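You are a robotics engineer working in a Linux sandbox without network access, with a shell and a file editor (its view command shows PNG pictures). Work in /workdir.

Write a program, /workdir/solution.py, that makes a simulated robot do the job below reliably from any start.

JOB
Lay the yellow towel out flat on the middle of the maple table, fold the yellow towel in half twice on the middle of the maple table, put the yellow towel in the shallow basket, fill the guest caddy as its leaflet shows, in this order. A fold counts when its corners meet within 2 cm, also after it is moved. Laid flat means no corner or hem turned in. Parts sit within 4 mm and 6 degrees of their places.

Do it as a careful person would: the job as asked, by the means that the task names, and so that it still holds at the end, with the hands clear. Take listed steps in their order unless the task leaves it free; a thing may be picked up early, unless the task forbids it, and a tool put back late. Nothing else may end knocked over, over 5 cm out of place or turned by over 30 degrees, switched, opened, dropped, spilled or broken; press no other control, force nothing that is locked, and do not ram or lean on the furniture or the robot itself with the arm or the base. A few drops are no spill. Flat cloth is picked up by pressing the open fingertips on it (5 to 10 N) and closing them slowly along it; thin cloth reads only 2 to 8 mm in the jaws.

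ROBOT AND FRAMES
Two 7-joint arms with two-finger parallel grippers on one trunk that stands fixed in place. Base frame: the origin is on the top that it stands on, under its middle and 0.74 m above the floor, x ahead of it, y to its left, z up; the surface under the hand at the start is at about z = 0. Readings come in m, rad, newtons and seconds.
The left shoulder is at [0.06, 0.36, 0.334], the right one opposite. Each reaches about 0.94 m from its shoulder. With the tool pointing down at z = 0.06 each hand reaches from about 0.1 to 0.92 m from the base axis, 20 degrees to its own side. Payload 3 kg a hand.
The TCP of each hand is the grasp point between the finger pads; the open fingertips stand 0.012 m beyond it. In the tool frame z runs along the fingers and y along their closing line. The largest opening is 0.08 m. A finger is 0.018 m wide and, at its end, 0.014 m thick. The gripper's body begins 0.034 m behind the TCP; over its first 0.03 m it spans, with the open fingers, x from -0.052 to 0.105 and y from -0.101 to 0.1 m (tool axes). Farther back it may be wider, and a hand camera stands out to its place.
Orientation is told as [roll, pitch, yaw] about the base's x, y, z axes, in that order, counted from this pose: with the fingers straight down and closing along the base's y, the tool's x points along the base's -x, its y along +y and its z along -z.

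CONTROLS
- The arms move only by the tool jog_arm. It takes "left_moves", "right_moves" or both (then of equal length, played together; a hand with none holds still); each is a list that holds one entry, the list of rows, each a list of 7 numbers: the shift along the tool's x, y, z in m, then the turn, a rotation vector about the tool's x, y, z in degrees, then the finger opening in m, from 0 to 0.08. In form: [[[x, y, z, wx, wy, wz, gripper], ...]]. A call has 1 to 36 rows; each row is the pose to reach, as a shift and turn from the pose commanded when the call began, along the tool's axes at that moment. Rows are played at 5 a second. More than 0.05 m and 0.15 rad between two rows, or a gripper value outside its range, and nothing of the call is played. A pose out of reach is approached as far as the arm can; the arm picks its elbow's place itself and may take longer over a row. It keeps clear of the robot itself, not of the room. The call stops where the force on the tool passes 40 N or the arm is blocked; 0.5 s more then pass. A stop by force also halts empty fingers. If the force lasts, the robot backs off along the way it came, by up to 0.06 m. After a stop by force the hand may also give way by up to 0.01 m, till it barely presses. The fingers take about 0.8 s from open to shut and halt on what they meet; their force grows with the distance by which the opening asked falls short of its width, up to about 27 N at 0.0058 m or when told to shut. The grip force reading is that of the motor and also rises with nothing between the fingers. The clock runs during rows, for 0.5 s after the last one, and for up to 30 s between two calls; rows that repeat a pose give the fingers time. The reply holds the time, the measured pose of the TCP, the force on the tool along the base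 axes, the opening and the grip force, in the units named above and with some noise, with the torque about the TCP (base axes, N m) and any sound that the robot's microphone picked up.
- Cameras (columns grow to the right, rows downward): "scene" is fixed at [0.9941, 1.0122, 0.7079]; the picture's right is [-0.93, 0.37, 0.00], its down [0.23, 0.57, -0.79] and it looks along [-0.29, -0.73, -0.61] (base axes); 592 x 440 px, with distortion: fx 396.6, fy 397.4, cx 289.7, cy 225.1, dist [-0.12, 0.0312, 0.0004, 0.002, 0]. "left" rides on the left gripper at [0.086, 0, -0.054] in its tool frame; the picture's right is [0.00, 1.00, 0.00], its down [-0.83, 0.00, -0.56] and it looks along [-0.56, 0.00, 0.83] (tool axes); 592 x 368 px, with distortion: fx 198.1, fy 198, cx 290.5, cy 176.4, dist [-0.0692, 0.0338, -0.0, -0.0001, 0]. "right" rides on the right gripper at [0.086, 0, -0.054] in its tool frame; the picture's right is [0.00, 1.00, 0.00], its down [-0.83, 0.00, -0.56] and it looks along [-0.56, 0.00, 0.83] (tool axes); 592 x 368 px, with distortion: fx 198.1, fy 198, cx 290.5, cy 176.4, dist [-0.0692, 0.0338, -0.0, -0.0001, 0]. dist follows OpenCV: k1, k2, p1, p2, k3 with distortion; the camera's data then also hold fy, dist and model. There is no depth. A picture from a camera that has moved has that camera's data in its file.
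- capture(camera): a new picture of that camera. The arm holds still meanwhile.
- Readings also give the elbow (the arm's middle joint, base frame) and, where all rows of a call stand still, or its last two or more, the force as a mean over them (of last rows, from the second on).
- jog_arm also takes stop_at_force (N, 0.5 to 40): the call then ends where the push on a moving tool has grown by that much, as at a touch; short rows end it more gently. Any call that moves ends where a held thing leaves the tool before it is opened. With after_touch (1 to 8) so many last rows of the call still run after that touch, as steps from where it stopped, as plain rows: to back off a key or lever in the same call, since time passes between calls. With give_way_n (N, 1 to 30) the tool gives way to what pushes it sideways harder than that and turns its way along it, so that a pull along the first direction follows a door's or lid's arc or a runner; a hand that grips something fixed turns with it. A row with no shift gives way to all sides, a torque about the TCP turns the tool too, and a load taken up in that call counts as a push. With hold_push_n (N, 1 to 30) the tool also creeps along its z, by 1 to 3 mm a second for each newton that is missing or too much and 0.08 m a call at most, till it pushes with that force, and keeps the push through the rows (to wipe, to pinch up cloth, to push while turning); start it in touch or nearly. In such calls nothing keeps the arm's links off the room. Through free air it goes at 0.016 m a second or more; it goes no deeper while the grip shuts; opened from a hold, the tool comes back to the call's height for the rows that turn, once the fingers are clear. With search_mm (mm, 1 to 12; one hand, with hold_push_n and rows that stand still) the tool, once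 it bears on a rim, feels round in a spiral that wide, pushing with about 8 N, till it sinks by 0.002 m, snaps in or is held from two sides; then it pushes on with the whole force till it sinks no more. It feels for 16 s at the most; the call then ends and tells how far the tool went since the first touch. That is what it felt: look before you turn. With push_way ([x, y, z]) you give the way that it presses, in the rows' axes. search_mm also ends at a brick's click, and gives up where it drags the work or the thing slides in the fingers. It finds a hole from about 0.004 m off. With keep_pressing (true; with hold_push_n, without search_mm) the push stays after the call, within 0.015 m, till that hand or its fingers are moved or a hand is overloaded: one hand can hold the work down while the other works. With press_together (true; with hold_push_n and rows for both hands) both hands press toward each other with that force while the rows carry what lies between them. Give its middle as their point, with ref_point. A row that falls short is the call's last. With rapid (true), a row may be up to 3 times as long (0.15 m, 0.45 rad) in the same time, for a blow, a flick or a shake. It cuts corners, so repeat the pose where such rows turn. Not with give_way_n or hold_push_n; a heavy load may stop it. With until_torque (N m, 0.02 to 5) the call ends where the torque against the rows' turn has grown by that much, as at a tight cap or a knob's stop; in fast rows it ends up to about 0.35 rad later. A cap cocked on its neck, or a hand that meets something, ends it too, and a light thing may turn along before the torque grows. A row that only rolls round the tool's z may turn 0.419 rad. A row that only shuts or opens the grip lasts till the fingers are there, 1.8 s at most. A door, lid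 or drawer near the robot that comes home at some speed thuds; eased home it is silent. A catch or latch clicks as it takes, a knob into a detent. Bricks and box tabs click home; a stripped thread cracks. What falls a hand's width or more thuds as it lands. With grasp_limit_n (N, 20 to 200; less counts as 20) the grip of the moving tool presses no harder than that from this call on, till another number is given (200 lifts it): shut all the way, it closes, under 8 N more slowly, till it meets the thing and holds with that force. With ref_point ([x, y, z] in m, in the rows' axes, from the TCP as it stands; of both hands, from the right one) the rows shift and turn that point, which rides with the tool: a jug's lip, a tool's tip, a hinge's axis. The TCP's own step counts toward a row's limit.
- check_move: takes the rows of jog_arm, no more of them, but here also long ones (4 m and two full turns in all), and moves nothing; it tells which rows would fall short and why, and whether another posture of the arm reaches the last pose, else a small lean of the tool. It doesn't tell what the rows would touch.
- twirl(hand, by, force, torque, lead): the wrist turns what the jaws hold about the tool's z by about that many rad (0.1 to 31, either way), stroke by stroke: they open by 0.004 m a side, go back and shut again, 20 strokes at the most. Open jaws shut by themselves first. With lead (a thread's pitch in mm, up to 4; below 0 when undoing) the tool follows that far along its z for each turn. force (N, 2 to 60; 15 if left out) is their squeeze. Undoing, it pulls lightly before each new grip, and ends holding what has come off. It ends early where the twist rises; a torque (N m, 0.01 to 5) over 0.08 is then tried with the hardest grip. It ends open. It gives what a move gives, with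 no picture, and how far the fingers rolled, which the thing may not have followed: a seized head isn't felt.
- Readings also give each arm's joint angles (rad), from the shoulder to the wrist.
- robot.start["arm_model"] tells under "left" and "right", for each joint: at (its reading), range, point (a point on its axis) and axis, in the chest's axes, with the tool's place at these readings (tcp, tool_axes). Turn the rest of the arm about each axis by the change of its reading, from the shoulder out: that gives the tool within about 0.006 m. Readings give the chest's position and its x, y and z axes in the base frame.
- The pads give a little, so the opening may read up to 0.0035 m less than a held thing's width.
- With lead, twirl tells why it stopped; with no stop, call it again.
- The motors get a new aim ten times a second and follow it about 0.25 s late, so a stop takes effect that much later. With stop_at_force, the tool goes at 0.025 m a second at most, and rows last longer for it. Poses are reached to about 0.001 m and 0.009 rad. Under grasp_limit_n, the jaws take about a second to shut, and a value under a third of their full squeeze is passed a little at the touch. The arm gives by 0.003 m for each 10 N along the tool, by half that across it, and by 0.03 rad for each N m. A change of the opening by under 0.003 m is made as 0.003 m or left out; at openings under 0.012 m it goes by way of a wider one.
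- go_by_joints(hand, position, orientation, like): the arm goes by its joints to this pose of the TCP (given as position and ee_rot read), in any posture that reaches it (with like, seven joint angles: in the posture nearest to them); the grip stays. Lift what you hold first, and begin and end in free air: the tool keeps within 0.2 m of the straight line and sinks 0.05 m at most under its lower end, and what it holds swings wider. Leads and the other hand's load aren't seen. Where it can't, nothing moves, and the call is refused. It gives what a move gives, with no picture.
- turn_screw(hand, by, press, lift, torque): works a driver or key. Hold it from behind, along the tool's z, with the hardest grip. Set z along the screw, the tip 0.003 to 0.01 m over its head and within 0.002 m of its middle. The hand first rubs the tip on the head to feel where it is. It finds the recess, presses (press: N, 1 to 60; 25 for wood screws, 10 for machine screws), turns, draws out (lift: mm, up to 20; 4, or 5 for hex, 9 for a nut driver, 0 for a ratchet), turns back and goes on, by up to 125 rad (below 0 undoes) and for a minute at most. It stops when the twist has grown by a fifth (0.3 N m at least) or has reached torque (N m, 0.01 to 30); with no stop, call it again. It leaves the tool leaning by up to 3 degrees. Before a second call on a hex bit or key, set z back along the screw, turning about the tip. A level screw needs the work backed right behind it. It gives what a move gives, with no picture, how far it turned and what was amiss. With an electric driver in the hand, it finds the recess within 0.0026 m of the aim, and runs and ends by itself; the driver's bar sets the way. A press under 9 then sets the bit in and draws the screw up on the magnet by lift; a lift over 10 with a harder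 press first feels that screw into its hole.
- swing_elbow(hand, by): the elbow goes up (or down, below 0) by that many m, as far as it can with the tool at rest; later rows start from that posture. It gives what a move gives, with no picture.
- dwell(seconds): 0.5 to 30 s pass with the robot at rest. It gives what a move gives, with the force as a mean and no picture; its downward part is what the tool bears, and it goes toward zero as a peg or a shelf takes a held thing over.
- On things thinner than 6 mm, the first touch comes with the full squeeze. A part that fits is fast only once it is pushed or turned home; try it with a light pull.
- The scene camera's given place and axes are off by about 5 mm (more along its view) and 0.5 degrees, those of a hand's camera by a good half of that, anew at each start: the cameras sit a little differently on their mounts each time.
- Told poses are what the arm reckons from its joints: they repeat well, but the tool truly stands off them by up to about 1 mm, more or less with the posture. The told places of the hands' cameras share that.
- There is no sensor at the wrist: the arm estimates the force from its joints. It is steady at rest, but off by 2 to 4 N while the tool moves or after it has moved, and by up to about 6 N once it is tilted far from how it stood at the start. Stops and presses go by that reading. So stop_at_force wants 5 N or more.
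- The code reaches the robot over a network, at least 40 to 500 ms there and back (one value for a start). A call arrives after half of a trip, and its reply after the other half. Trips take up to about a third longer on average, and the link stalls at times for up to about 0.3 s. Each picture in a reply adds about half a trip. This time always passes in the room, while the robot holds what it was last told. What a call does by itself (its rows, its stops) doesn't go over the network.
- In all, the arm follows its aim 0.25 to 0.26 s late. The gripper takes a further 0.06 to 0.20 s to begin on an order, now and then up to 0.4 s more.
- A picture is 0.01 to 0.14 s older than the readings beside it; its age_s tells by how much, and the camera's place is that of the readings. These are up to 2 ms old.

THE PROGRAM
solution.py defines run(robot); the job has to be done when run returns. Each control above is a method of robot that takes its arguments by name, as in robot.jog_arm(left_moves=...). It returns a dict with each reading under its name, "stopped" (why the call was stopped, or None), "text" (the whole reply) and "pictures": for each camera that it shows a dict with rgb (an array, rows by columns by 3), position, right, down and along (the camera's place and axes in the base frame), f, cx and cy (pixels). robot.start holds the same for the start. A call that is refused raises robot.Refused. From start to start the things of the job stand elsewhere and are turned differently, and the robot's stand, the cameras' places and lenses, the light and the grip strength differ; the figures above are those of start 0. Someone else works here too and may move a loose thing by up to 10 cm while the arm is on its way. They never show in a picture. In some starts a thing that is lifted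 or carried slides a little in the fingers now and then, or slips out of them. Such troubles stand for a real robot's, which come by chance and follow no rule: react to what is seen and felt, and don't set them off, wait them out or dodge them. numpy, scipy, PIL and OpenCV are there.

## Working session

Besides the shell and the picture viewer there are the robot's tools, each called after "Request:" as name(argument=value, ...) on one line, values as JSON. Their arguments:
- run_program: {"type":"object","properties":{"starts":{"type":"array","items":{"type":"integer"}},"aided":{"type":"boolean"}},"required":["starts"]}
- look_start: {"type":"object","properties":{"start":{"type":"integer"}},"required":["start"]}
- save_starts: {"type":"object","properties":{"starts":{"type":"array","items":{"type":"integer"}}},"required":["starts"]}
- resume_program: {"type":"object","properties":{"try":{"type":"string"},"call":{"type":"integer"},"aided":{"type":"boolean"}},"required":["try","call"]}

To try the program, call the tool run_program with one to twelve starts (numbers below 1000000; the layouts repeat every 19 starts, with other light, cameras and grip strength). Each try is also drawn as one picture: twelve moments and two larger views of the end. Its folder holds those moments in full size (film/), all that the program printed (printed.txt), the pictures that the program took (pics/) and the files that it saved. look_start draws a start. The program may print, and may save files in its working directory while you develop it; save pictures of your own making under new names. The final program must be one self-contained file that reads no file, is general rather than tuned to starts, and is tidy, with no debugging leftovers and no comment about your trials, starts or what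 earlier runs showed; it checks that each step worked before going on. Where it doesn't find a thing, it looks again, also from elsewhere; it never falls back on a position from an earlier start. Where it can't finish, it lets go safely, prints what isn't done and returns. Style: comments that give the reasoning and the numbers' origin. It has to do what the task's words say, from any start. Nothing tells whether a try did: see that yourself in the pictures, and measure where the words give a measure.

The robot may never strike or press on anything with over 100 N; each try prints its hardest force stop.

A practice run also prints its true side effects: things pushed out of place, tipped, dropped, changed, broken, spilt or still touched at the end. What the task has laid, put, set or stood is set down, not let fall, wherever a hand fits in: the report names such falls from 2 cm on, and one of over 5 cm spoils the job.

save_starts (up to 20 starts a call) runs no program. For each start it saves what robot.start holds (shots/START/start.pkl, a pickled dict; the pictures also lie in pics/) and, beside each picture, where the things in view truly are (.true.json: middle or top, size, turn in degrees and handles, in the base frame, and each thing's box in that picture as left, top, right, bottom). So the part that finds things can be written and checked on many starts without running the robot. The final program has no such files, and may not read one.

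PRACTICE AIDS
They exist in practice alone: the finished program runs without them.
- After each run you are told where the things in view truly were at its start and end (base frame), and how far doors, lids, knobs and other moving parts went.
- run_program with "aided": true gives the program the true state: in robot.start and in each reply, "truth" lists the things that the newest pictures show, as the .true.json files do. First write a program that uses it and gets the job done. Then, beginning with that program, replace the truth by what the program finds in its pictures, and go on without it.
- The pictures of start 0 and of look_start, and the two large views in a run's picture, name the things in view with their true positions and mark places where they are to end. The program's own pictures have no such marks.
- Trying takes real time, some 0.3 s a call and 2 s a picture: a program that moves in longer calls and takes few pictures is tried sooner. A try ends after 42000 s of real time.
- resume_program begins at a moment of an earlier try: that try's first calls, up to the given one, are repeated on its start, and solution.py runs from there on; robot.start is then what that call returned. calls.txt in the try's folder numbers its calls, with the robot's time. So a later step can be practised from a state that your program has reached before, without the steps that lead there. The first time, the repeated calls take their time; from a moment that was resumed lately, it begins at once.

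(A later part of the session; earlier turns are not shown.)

```bash
cd /workdir; for i in 4 5 6 7 8 9 10 11 12 13 14 15 16 17 18 19 20 21 22 23 24 25 26 27; do echo "e$i: $(wc -l < dev/e$i.py) $(grep -m3 '^ *#\|"""' dev/e$i.py | tr '\n' ' ' | cut -c1-260)"; done; for r in 010 012 014 016 018 020 022 024 026 028 030 032 034; do echo "== $r $(tail -2 runs/${r}_*/printed.txt | tr '\n' ' ' | cut -c1-250)"; done
```

```text
e4: 22 
e5: 39 
e6: 17 
e7: 31 
e8: 22 
e9: 23 
e10: 19 
e11: 9 
e12: 13 
e13: 14 
e14: 11 
e15: 22 
e16: 12 
e17: 18 
e18: 16 
e19: 6 
e20: 10 
e21: 9 
e22: 25 
e23: 8 
e24: 13 
e25: 13 
e26: 15 
e27: 7 
== 010 lay t=102/222 [[655,465,26],[657,66,8],[459,46,7],[571,226,18]] 0.44 w 0.0033 0.0041 flat? t=108/253 [[645,462,25],[651,69,9],[459,46,7],[572,226,17]] 0.44 w 0.0725 0.0733 
== 012 lay t=106/237 [[486,493,3],[443,79,3],[686,128,27],[656,436,8]] 0.81 w 0.0041 0.0037 flat? t=115/289 [[486,493,3],[442,79,3],[703,78,15],[650,446,10]] 0.87 w 0.0714 0.0714 
== 014                                    ~~~~~~~~~~~~~~~~~~~~~~~^^^^^^^^^^ KeyError: 'middle' 
== 016 lift t=206/185 [[515,459,66],[582,77,3],[586,77,10],[529,451,74]] 0.41 w 0.0085 0.0799 hang t=212/245 [[518,326,398],[546,324,77],[550,317,87],[528,319,407]] 0.08 w 0.0085 0.0799 
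== 018 over t=212/266 [[568,144,3],[541,199,13],[542,165,15],[545,158,3]] 0.24 w 0.0063 0.0799 fold2? t=217/309 [[572,160,3],[544,214,15],[549,187,20],[549,172,3]] 0.25 w 0.0799 0.0799 
== 020 lay2 t=201/66 [[574,472,4],[578,63,3],[582,63,10],[581,470,9]] 0.5 w 0.0 0.0 fold2? t=206/80 [[574,472,4],[578,63,3],[582,63,10],[581,470,9]] 0.5 w 0.0555 0.05 
== 022   back t=240/120 [[515,229,3],[524,223,4],[544,224,5],[521,245,3]] 0.26 w 0.0303 0.0799  t=241/126 [[515,229,3],[524,223,4],[544,224,5],[521,245,3]] 0.26 w 0.0799 0.0799 
== 024 lay2 t=191/160 [[666,146,23],[654,147,35],[695,143,38],[680,147,25]] 0.1 w 0.0081 0.0081 fold2? t=197/217 [[670,139,3],[639,140,3],[704,129,3],[680,140,3]] 0.18 w 0.0799 0.0503 
== 026 open t=191/155 [[434,154,3],[433,151,9],[453,156,39],[456,161,29]] 0.24 w 0.05 0.0503 fold2? t=197/176 [[434,154,3],[433,151,8],[360,155,3],[380,157,9]] 0.32 w 0.0795 0.0503 
== 028 in t=211/403 [[406,565,11],[404,564,17],[404,560,24],[435,551,32]] 0.24 w 0.0115 0.05 end t=214/430 [[405,559,11],[402,558,17],[402,554,24],[434,544,31]] 0.25 w 0.0799 0.05 
== 030 in t=216/317 [[556,563,11],[500,530,46],[551,556,25],[560,561,19]] 0.26 w 0.0092 0.0448 end t=218/341 [[555,562,11],[500,531,46],[551,555,24],[560,559,19]] 0.27 w 0.0799 0.0448 
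== 032                                                                                                                                                                       ^ TypeError: 'NoneType' object is not iterable 
== 034 in t=221/241 [[393,605,16],[384,609,11],[382,625,30],[390,606,27]] 0.22 w 0.0096 0.0448 end t=224/272 [[392,604,16],[383,609,11],[380,625,30],[389,606,27]] 0.25 w 0.0799 0.0448 
```

```bash
cd /workdir; for r in 017 018 019 021 022 023; do echo "== $r"; awk '/^def run/,0' runs/${r}_*/solution.py | cut -c1-210 | tail -24; tail -6 runs/${r}_*/printed.txt | cut -c1-140; done
```

```text
== 017
def run(robot):
    global T0; T0=time.time()
    try: run2(robot)
    except SystemError as e: print(e)
def run2(robot):
    b=Bot(robot); yc=0.265
    tw(b); c=corners(b)[:,:2]; m=c.mean(0)-[0.060,0]; print(m)
    b.move({'right':[side_view(0.5,-0.1)],'left':[W('left',[*m,0.12],0,0.078)]},turn=0.14)
    pinch3(b,{'left':(m,0,0.078)},rate=0.007,zc=0.022,push=9); b.cap('left'); tw(b,'pinch mid2')
    b.go('left',b.pos('left')+[0,0,0.21],hold=3);  b.cap('right'); b.cap('left'); tw(b,'hang mid2')
    L=0.205; y0=0.08
    b.move({'left':[([m[0],y0,0.23],None,None)]},hold=3); tw(b,'hang')
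    b.move({'left':[([m[0],y0+h,z],None,None) for h,z in [(0,L+0.006),(0.10,L-0.008),(0.16,L-0.035),(0.29,0.055),(0.31,0.038)]]},step=0.03); b.cap('left'); tw(b,'lay2')
    p=b.pos('left')
    b.move({'left':[(p+[0,0.008,0],None,0.025),(p+[0,0.016,0],None,0.04)]}); b.cap('left'); tw(b,'open')
    b.move({'left':[(p+[0,0.065,-0.004],None,0.04)]},step=0.012); b.cap('left'); tw(b,'wipe')
    b.move({'left':[(b.pos('left')+[0,0,0.06],None,0.04),view_pose('left',[0.55,0.28],0.22)]},turn=0.14); b.cap('left'); tw(b,'fold2?')
hang mid2 t=206/157 [[567,279,18],[590,263,42],[597,252,46],[579,288,39]] 0.08 w 0.0096 0.0799
hang t=209/183 [[566,77,19],[590,71,44],[599,58,49],[576,92,41]] 0.09 w 0.0096 0.0799
lay2 t=213/226 [[560,205,3],[587,224,6],[592,220,12],[578,259,3]] 0.24 w 0.0096 0.0799
open t=214/245 [[561,210,3],[587,228,6],[593,224,11],[578,263,3]] 0.27 w 0.0396 0.0799
wipe t=216/265 [[561,214,3],[589,237,5],[593,236,11],[579,267,3]] 0.27 w 0.0396 0.0799
fold2? t=219/279 [[561,214,3],[589,237,5],[594,236,11],[579,267,3]] 0.27 w 0.0795 0.0799
== 018
def run(robot):
    global T0; T0=time.time()
    try: run2(robot)
    except SystemError as e: print(e)
def RX(a): return Rot.from_euler('x',a,degrees=True).as_matrix()
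def run2(robot):
    b=Bot(robot); yc=0.265
    tw(b); c=corners(b)[:,:2]; m=(c[1]+c[2])/2+[-0.066,0.036]; print(m); x=m[0]
    b.move({'right':[W('right',[0.5,-0.3,0.3])],'left':[W('left',[*m,0.12],0,0.056)]},turn=0.14)
    pinch3(b,{'left':(m,0,0.056)},rate=0.007,zc=0.022,push=9); b.cap('left'); tw(b,'pinch end')
    R0=rpy(0,0,0); y0=0.10; L=0.357
    b.move({'left':[([x,m[1]+0.02,0.10],R0,None),([x,0.22,0.30],RX(-50)@R0,None),([x,0.22,0.40],RX(-90)@R0,None),([x,y0,0.385],None,None)]},hold=3,turn=0.14); b.cap('left'); tw(b,'hang')
    c=corners(b); L=b.pos('left')[2]-c[[0,3],2].min(); print(L)
    b.move({'left':[([x,y0+h,L-d],RX(a)@R0,None) for h,d,a in [(0,-0.008,-90),(0.12,0.008,-90),(0.18,0.035,-90),(0.26,0.10,-70),(0.31,0.16,-30)]]},step=0.03); tw(b,'half')
    c=corners(b); e=c[[0,3],:2].mean(0)+[-0.066,0.03]
    b.move({'left':[([x,e[1]+0.16,0.15],R0,None),([e[0],e[1]+0.10,0.12],R0,None),([e[0],e[1]+0.03,0.06],R0,None),([e[0],e[1],0.04],R0,None)]},step=0.025); b.cap('left'); tw(b,'over')
    unpinch(b,('left',),0.056)
    b.move({'left':[view_pose('left',[0.55,0.28],0.22)]},turn=0.14); b.cap('left'); tw(b,'fold2?')
pinch end t=198/80 [[575,458,4],[569,61,3],[574,56,20],[583,455,8]] 0.48 w 0.0215 0.0799
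hang t=204/154 [[557,34,16],[574,69,411],[583,85,406],[541,40,25]] 0.09 w 0.007 0.0799
0.36769999999999997
half t=209/212 [[565,166,3],[578,375,184],[585,387,196],[539,178,3]] 0.26 w 0.0067 0.0799
over t=212/266 [[568,144,3],[541,199,13],[542,165,15],[545,158,3]] 0.24 w 0.0063 0.0799
fold2? t=217/309 [[572,160,3],[544,214,15],[549,187,20],[549,172,3]] 0.25 w 0.0799 0.0799
== 019
def RX(a): return Rot.from_euler('x',a,degrees=True).as_matrix()
def RY(a): return Rot.from_euler('y',a,degrees=True).as_matrix()
def RZ(a): return Rot.from_euler('z',a,degrees=True).as_matrix()
def squeeze(b,hands,o,push=9,rate=0.007,way=None):
    kw=dict(hold_push_n=push)
    if way is not None: kw['push_way']=[float(v) for v in way]
    t=b.last['time']; first=3
    for k in range(5):
        n=max(1,int(o/rate))
        rep=b.play({h:[(b.pos(h),b.rot(h),o)]*first+[(b.pos(h),b.rot(h),o*(1-(i+1)/n)) for i in range(n)] for h in hands},**kw)
        if not rep['stopped']: break
        o=max(b.width(h) for h in hands); first=0
    print('  closed %.1fs'%(b.last['time']-t),np.array([(b.pos(h)[2],b.force(h)[2],b.width(h)) for h in hands]).ravel())
def run2(robot):
    b=Bot(robot)
    b.move({'left':[view_pose('left',[0.52,0.34],0.22)],'right':[W('right',[0.5,-0.25,0.3])]},turn=0.14); P=outline(b.cap('left'),0.02); tw(b)
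    yc=P[np.abs(P[:,0]-0.51)<0.02,1].max(); x=0.51; print(yc)
    R=RX(-8)@rpy(0,0,0); y=yc-0.026
    b.move({'left':[([x,y,0.07],R,0.07),([x,y,0.035],R,0.07),([x,y,0.026],R,0.07)]},turn=0.14); b.cap('left')
    squeeze(b,('left',),0.07); b.cap('left'); tw(b,'pinch')
    b.move({'left':[([x,y+0.04,0.085],None,None),([x,0.58,0.085],None,None)]},step=0.02); b.cap('left'); tw(b,'rim')
    b.move({'left':[([x,0.66,0.085],None,None)]},step=0.02); tw(b,'rim2')
    b.move({'left':[([x,0.71,0.06],None,None),([x,0.715,0.04],None,None)]},step=0.02); b.cap('left'); tw(b,'in')
    b.move({'left':[([x,0.70,0.04],None,0.045),([x,0.70,0.11],None,0.045),view_pose('left',[0.52,0.63],0.22)]},turn=0.14); b.cap('left'); tw(b,'end')
  closed 5.3s [0.023  9.1    0.0096]
pinch t=224/77 [[545,247,3],[556,237,5],[578,245,10],[547,265,3]] 0.24 w 0.0096 0.0799
rim t=227/112 [[544,431,3],[555,427,8],[577,436,13],[546,449,3]] 0.21 w 0.0096 0.0799
rim2 t=229/130 [[552,533,44],[560,527,58],[576,530,65],[557,536,34]] 0.2 w 0.0096 0.0799
in t=231/158 [[554,553,16],[563,546,21],[577,549,28],[559,555,11]] 0.24 w 0.0096 0.0799
end t=233/179 [[554,552,16],[563,545,21],[578,548,28],[559,554,11]] 0.25 w 0.0799 0.0799
== 021
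        o=max(b.width(h) for h in hands); first=0
    print('  closed %.1fs'%(b.last['time']-t),np.array([(b.pos(h)[2],b.force(h)[2],b.width(h)) for h in hands]).ravel())
def chk(b,tag,way):
    rep=b.r.check_move(**{h+'_moves':[b.rows(h,p)] for h,p in way.items()})
    print(tag,rep['text'][:330].replace('\n',' ').replace('would fall short','').replace('no clear posture reaches the last pose from here','').replace('the arm ',''))
def pair(x,y,z,d,lean,roll=0,g=0.0):
    return {'right':(np.array([x-d/2,y,z]),RX(roll)@rpy(0,-lean,0),g),'left':(np.array([x+d/2,y,z]),RX(roll)@rpy(0,-lean,180),g)}
def seq(ps): return {h:[p[h] for p in ps] for h in('left','right')}
def run2(robot):
    b=Bot(robot); c=corners(b)[:,:2]; y=c[:,1].mean(); x=0.512; d=0.095
    b.move({'left':[([0.62,0.40,0.22],rpy(0,0,-90),0.056),([0.62,y+0.03,0.14],rpy(0,-20,180),0.056)],'right':[([0.45,0.1,0.24],rpy(0,0,0),0.056),([0.43,y-0.03,0.14],rpy(0,-20,0),0.056)]},turn=0.14)
    for lean in(14,20):
      for xx,yy in((0.512,y),(0.48,0.37)):
        chk(b,'lean %d y %.2f'%(lean,yy),seq([pair(xx,yy,0.08,d,lean),pair(xx,yy,0.02,d,lean),pair(xx,yy,0.23,d,lean),pair(xx,0.1,0.23,d,lean),pair(xx,0.26,0.18,d,lean),pair(xx,0.40,0.035,d,lean)]))
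    lean=20
    b.move(seq([pair(x,y,z,d,lean,g=0.056) for z in(0.07,0.033,0.023)]),turn=0.14); b.cap('left'); b.cap('right')
    if b.pos('left')[2]>0.04: return
    squeeze(b,('left','right'),0.056,way=b.rot('right').T@[0,0,-1.0]); b.cap('left'); b.cap('right'); tw(b,'pinch')
    b.move(seq([pair(x,y,0.10,d,lean),pair(x,y-0.03,0.23,d,lean)]),hold=1); b.cap('left'); tw(b,'hang')
    L=0.212; y0=0.06
    b.move(seq([pair(x,y0,0.235,d,lean)]),hold=2); tw(b,'hang')
    b.move(seq([pair(x,y0+h,z,d,lean) for h,z in [(0,L+0.006),(0.10,L-0.008),(0.16,L-0.035),(0.29,0.05),(0.31,0.034)]]),step=0.03); b.cap('left'); b.cap('right'); tw(b,'lay2')
    unpinch(b,('left','right'))
    b.move({'right':[([0.42,0.2,0.2],None,None),W('right',[0.5,-0.2,0.3])],'left':[([0.6,0.39,0.16],None,None),view_pose('left',[0.52,0.28],0.22,-179)]},turn=0.14); b.cap('left'); tw(b,'fold2?')
pinch t=202/110 [[584,457,4],[588,86,3],[594,90,10],[591,453,9]] 0.45 w 0.0092 0.0081
hang t=205/150 [[581,243,17],[589,228,19],[608,229,39],[585,256,26]] 0.08 w 0.0085 0.0081
hang t=207/177 [[578,50,25],[583,36,27],[606,34,48],[581,65,33]] 0.08 w 0.0085 0.0081
stopped stopped in row 16 (right hand): the arm was blocked (upper arm on something outside); the commanded pose is now the measured one
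lay2 t=212/238 [[584,179,3],[591,175,9],[615,192,13],[597,216,3]] 0.24 w 0.0085 0.0081
fold2? t=218/263 [[584,179,3],[591,175,9],[615,192,13],[597,216,3]] 0.28 w 0.0799 0.05
== 022
def RY(a): return Rot.from_euler('y',a,degrees=True).as_matrix()
def RZ(a): return Rot.from_euler('z',a,degrees=True).as_matrix()
def squeeze(b,hands,o,push=9,rate=0.007,way=None):
    kw=dict(hold_push_n=push)
    if way is not None: kw['push_way']=[float(v) for v in way]
    t=b.last['time']; first=3
    for k in range(5):
        n=max(1,int(o/rate))
        rep=b.play({h:[(b.pos(h),b.rot(h),o)]*first+[(b.pos(h),b.rot(h),o*(1-(i+1)/n)) for i in range(n)] for h in hands},**kw)
        if not rep['stopped']: break
        o=max(b.width(h) for h in hands); first=0
    print('  closed %.1fs'%(b.last['time']-t),np.array([(b.pos(h)[2],b.force(h)[2],b.width(h)) for h in hands]).ravel())
def shove(b,h,a,c,yaw,g,z=0.0135):
    R=rpy(0,0,yaw)
    b.move({h:[([*a,0.06],R,g),([*a,z+0.008],R,g),([*a,z],R,g)]},turn=0.14)
    b.move({h:[([*c,z],R,g)]},step=0.006); b.cap(h); _tw(b,'  pushed')
    b.move({h:[([*a,z],R,g),([*a,0.06],R,g)]},step=0.02); tw(b,'  back')
def run2(robot):
    b=Bot(robot)
    b.move({'left':[view_pose('left',[0.53,0.28],0.18)],'right':[W('right',[0.5,-0.25,0.3])]},turn=0.14); b.cap('left'); tw(b)
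    shove(b,'left',(0.605,0.27),(0.555,0.27),0,0.03)
    shove(b,'left',(0.515,0.195),(0.515,0.24),-90,0.03)
    shove(b,'left',(0.60,0.28),(0.553,0.28),0,0.03)
    b.move({'left':[view_pose('left',[0.53,0.28],0.18)]},turn=0.14); b.cap('left'); tw(b)
  back t=224/39 [[524,227,3],[534,217,5],[556,223,8],[528,245,3]] 0.27 w 0.0303 0.0799
  pushed t=230/62 [[524,248,3],[534,254,4],[557,253,14],[529,258,3]] 0.25 w 0.0303 0.0799
  back t=232/79 [[523,231,3],[532,226,5],[554,225,6],[528,247,3]] 0.27 w 0.0303 0.0799
  pushed t=238/107 [[515,230,3],[524,225,4],[539,226,7],[521,246,3]] 0.25 w 0.0303 0.0799
  back t=240/120 [[515,229,3],[524,223,4],[544,224,5],[521,245,3]] 0.26 w 0.0303 0.0799
 t=241/126 [[515,229,3],[524,223,4],[544,224,5],[521,245,3]] 0.26 w 0.0799 0.0799
== 023
    for k in range(5):
        n=max(1,int(o/rate))
        rep=b.play({h:[(b.pos(h),b.rot(h),o)]*first+[(b.pos(h),b.rot(h),o*(1-(i+1)/n)) for i in range(n)] for h in hands},**kw)
        if not rep['stopped']: break
        o=max(b.width(h) for h in hands); first=0
    print('  closed %.1fs'%(b.last['time']-t),np.array([(b.pos(h)[2],b.force(h)[2],b.width(h)) for h in hands]).ravel())
def pair(x,y,z,d,lean,roll=0,g=0.0):
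    return {'right':(np.array([x-d/2,y,z]),RX(roll)@rpy(0,-lean,0),g),'left':(np.array([x+d/2,y,z]),RX(roll)@rpy(0,-lean,180),g)}
def seq(ps): return {h:[p[h] for p in ps] for h in('left','right')}
def side(x,yl,yr,z,g=0.0,pitch=0):
    return {'right':(np.array([x,yr,z]),RY(pitch)@rpy(0,0,90),g),'left':(np.array([x,yl,z]),RY(pitch)@rpy(0,0,-90),g)}
def run2(robot):
    b=Bot(robot); tw(b); c=corners(b)[:,:2]; x,y=c.mean(0); d=0.236; lean=10
    b.move({'left':[([0.66,0.42,0.24],rpy(0,0,-90),0.05),([0.69,y+0.03,0.12],rpy(0,-lean,180),0.05)],'right':[([0.45,0.1,0.24],rpy(0,0,0),0.05),([0.44,y-0.03,0.12],rpy(0,-lean,0),0.05)]},turn=0.14)
    b.move(seq([pair(x,y,z,d,lean,g=0.05) for z in(0.06,0.028,0.018)]),turn=0.14)
    if b.pos('left')[2]>0.04: return
    squeeze(b,('left','right'),0.05,push=8,way=b.rot('right').T@[0,0,-1.0]); tw(b,'pinch')
    x-=0.02
    b.move(seq([pair(x,y,0.10,d,lean),pair(x,y-0.03,0.225,d,lean)]),hold=1); tw(b,'hang')
    L=0.210; y0=0.05
    b.move(seq([pair(x,y0,0.235,d,lean)]),hold=2); tw(b,'hang')
    b.move(seq([pair(x,y0+h,z,d,lean,r) for h,z,r in [(0,L+0.006,0),(0.09,L-0.008,0),(0.15,L-0.035,0),(0.27,0.05,8),(0.29,0.028,10)]]),step=0.03); tw(b,'lay1')
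    unpinch(b,('left','right'))
    b.move({'right':[([0.42,0.2,0.2],None,None),W('right',[0.5,-0.05,0.3],45)],'left':[([0.66,0.36,0.2],None,None),view_pose('left',[0.55,0.24],0.26,-90)]},turn=0.14); b.cap('left'); tw(b,'fold1?')
  closed 9.3s [0.0172 8.3    0.0059 0.0164 8.8    0.0041]
pinch t=156/95 [[430,443,3],[429,76,3],[705,76,6],[707,447,3]] 0.91 w 0.0059 0.0041
hang t=159/117 [[413,238,20],[411,228,21],[684,227,19],[682,256,19]] 0.08 w 0.0056 0.0041
hang t=161/136 [[413,54,34],[411,48,36],[683,56,31],[678,90,34]] 0.08 w 0.0056 0.0041
lay1 t=165/174 [[411,162,4],[410,159,11],[685,155,11],[689,160,5]] 0.48 w 0.0056 0.0041
fold1? t=171/200 [[412,160,4],[411,157,10],[685,153,11],[688,158,4]] 0.49 w 0.0777 0.05
```

```bash
cd /workdir; for r in 048 049 050 051 052 053 054 055 056 057; do echo "== $r $(awk '/^def run/{b=""} {b=b"\n"$0} END{print b}' runs/${r}_*/solution.py | tail -4 | tr '\n' ';' | cut -c1-330)"; grep -h "GAP\|gap" runs/${r}_*/log.txt runs/${r}_*/printed.txt 2>/dev/null | grep -v "^look" | uniq | tail -5 | cut -c1-120; done
```

```text
== 048         robot.travel({RIGHT:towel.aside()}); towel.stow(box);    except Trouble as e: say('TROUBLE',e);    say('t',robot.now['time'],_time.time()-_T0);ROOMS={-0.13: {'y_mid': -0.13202969925598784, 'basket': ([0.22170000000000004, 0.11420000000000001], 88.0, [0.153, 0.118]), 'basket_home': ([0.5098, 0.1605], -10.0, [0.153, 0.118]
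hang t=267/2094  [[776,307,28],[764,305,27],[764,29,27],[777,32,30]] 0.09 GAP2 12 13
== 049         robot.travel({RIGHT:towel.aside()}); towel.stow(box);    except Trouble as e: say('TROUBLE',e);    say('t',robot.now['time'],_time.time()-_T0);ROOMS={-0.13: {'y_mid': -0.13202969925598784, 'basket': ([0.22170000000000004, 0.11420000000000001], 88.0, [0.153, 0.118]), 'basket_home': ([0.5098, 0.1605], -10.0, [0.153, 0.118]
hang t=264/266  [[755,304,26],[744,303,25],[753,27,27],[770,30,31]] 0.07 GAP2 11 17
hang t=308/625  [[722,233,37],[741,230,26],[748,227,29],[758,235,46]] 0.11 GAP4 36
hang t=385/1048  [[530,204,26],[575,216,24],[587,218,31],[588,225,51]] 0.13 GAP4 62
in t=393/1194  [[626,393,12],[611,376,16],[607,372,22],[608,388,31]] 0.23 GAP4 28
== 050         robot.go(LEFT,*[Pose(None,None,g) for g in np.linspace(.012,OPEN,8)],rest=1); side('open');        robot.go(LEFT,Pose(at(goal,.13)));        robot.travel({LEFT:overhead(goal-[.03,0],.3,0,15,None)}); report(robot,'end',find_outline(robot.look(LEFT),.031));    except Trouble as e: say('TROUBLE',e);
hang t=382/2591  [[605,229,87],[613,222,82],[620,227,94],[629,231,117]] 0.15 GAP4 24
over t=387/2639  [[409,432,84],[415,439,83],[410,450,96],[404,460,122]] 0.14 GAP4 28
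down t=390/2682  [[409,436,12],[416,444,11],[421,473,11],[408,469,29]] 0.19 GAP4 39
open t=396/2737  [[410,435,11],[416,443,11],[418,472,12],[400,465,31]] 0.22 GAP4 38
end t=399/2755 a0.22 206x128@503,414,8 f20 [[410,434,12],[416,443,11],[418,473,11],[400,466,29]] 0.23 GAP4 40
== 051         robot.go(LEFT,*[over(.03+g/2-.008,z+.012,g) for g in np.linspace(.02,.05,4)],rest=1); side('open');        robot.go(LEFT,over(.047,.13));        robot.travel({LEFT:overhead(room.basket.middle-[.03,0],.3,0,15,None)}); report(robot,'end',find_outline(robot.look(LEFT),.031));    except Trouble as e: say('TROUBLE',e);
hang t=386/199  [[556,227,42],[565,217,42],[573,225,55],[578,230,79]] 0.13 GAP4 22
rim t=395/399  [[617,354,11],[608,332,21],[615,337,24],[613,347,28]] 0.17 GAP4 24
down t=399/483  [[607,384,11],[590,367,15],[595,371,21],[597,385,34]] 0.2 GAP4 24
open t=402/536  [[607,387,11],[590,370,16],[595,375,21],[596,390,33]] 0.21 GAP4 24
end t=406/558 a0.21 201x118@498,431,8 f23 [[608,393,11],[592,375,15],[597,380,22],[599,396,32]] 0.23 GAP4 24
== 052         print(robot.play({LEFT:[Pose(p,put,.015)]*4+[Pose(p,put,g) for g in np.linspace(.02,.08,7)]},hold_push_n=4)); note(robot.point(LEFT),robot.force(LEFT)); side('smooth');        robot.go(LEFT,Pose(at(q,.13)));        robot.travel({LEFT:overhead(room.basket.middle-[.03,0],.3,0,15,None)}); report(robot,'end',find_outline(rob
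down t=391/258  [[615,358,11],[601,340,15],[606,346,22],[607,363,33]] 0.2 GAP4 24
open t=395/345  [[617,361,11],[603,343,15],[608,349,22],[607,366,32]] 0.24 GAP4 23
up t=397/368  [[616,361,11],[602,343,15],[607,350,22],[607,367,32]] 0.25 GAP4 25
smooth t=405/452  [[618,362,11],[605,344,15],[609,350,22],[609,367,34]] 0.27 GAP4 23
end t=410/487 a0.24 205x132@506,407,9 f11 [[618,362,11],[605,344,15],[609,351,22],[610,367,32]] 0.26 GAP4 24
== 053         print(robot.play({LEFT:[Pose(p,put,0.)]*3+[Pose(p+d*(g-.017)/2,put,g) for g in np.linspace(.02,.08,9)]+[Pose(p+d*.0315,put,.08)]},hold_push_n=8)); note(robot.point(LEFT),robot.force(LEFT)); side('open');        robot.go(LEFT,over(U,.11)); side('up');        robot.travel({LEFT:overhead(room.basket.middle-[.03,0],.3,0,15,N
rim t=392/365  [[520,479,39],[509,487,60],[505,482,69],[502,467,74]] 0.16 GAP4 22
down t=396/455  [[464,471,10],[455,478,16],[436,463,23],[435,451,27]] 0.21 GAP4 35
open t=400/541  [[455,471,11],[446,479,16],[423,476,32],[413,464,32]] 0.24 GAP4 43
up t=402/574  [[450,472,11],[440,480,15],[418,478,29],[408,461,24]] 0.25 GAP4 43
end t=407/596 a0.24 185x145@516,434,20 f18 [[450,472,11],[440,480,15],[418,478,29],[408,461,24]] 0.25 GAP4 43
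== 054         robot.go(LEFT,over(-.04,.07),over(-.08,.036),step=.015); side('down');        robot.go(LEFT,over(-.083,.04,.036),over(-.083,.04),over(-.083,.11),step=.02); side('up');        robot.travel({LEFT:overhead(room.basket.middle-[.03,0],.3,0,15,None)}); report(robot,'end',find_outline(robot.look(LEFT),.031));    except Trouble 
hang t=388/184  [[585,119,4],[633,111,39],[645,132,44],[642,144,48]] 0.08 GAP4 62
rim t=396/281  [[636,432,35],[635,376,11],[640,382,14],[644,380,28]] 0.19 GAP4 56
down t=399/333  [[607,431,13],[589,369,11],[594,376,15],[595,376,25]] 0.27 GAP4 65
up t=402/367  [[607,431,13],[589,369,11],[592,374,15],[594,374,25]] 0.3 GAP4 65
end t=406/381 a0.28 216x151@482,423,15 f15 [[607,431,13],[589,369,11],[592,374,15],[594,374,25]] 0.3 GAP4 65
== 055         print(robot.play({LEFT:[Pose(p,put,0.)]*4+[Pose(p+d*(g-.017)/2,put,g) for g in np.linspace(.02,.08,9)]+[Pose(p+d*.0315,put,.08)]},hold_push_n=10)); note(robot.point(LEFT),robot.force(LEFT)); side('open');        robot.go(LEFT,over(-.06,.11)); side('up');        robot.travel({LEFT:overhead(room.basket.middle-[.03,0],.3,0,
low t=398/396  [[574,384,11],[579,363,11],[584,360,17],[589,370,28]] 0.19 GAP4 26
down t=401/461  [[599,384,11],[603,363,11],[608,360,15],[612,371,28]] 0.2 GAP4 26
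open t=405/550  [[604,385,11],[608,364,11],[612,360,15],[613,371,30]] 0.26 GAP4 26
up t=407/574  [[602,385,11],[606,364,11],[611,360,15],[611,371,30]] 0.27 GAP4 27
end t=412/589 a0.26 204x142@501,414,11 f7 [[602,385,11],[606,364,11],[611,360,15],[611,371,30]] 0.27 GAP4 27
== 056         print(robot.play({LEFT:[Pose(p,put,0.)]*4+[Pose(p+d*(g-.017)/2,put,g) for g in np.linspace(.02,.08,9)]+[Pose(p+d*.0315,put,.08)]},hold_push_n=10)); note(robot.point(LEFT),robot.force(LEFT)); side('open');        robot.go(LEFT,over(.056,.11)); side('up');        robot.travel({LEFT:overhead(room.basket.middle-[.03,0],.3,0,
pinch t=382/118  [[643,216,2],[658,208,3],[656,212,11],[646,215,15]] 0.23 GAP4 17
== 057         print(robot.play({LEFT:[Pose(p,put,0.)]*4+[Pose(p+d*(g-.017)/2,put,g) for g in np.linspace(.02,.08,9)]+[Pose(p+d*.0315,put,.08)]},hold_push_n=10)); note(robot.point(LEFT),robot.force(LEFT)); side('open');        robot.go(LEFT,over(.056,.11)); side('up');        robot.travel({LEFT:overhead(room.basket.middle-[.03,0],.3,0,
low t=398/337  [[428,464,19],[417,475,47],[418,470,62],[421,464,68]] 0.2 GAP4 16
down t=401/390  [[429,462,11],[439,478,12],[439,474,19],[440,466,28]] 0.22 GAP4 19
open t=406/460  [[399,457,11],[410,473,15],[405,470,22],[393,459,19]] 0.26 GAP4 22
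up t=408/481  [[395,454,11],[405,471,14],[400,468,21],[386,455,24]] 0.27 GAP4 25
end t=413/495 a0.26 206x142@508,427,19 f7 [[395,454,11],[405,471,14],[400,468,21],[386,455,24]] 0.27 GAP4 25
```

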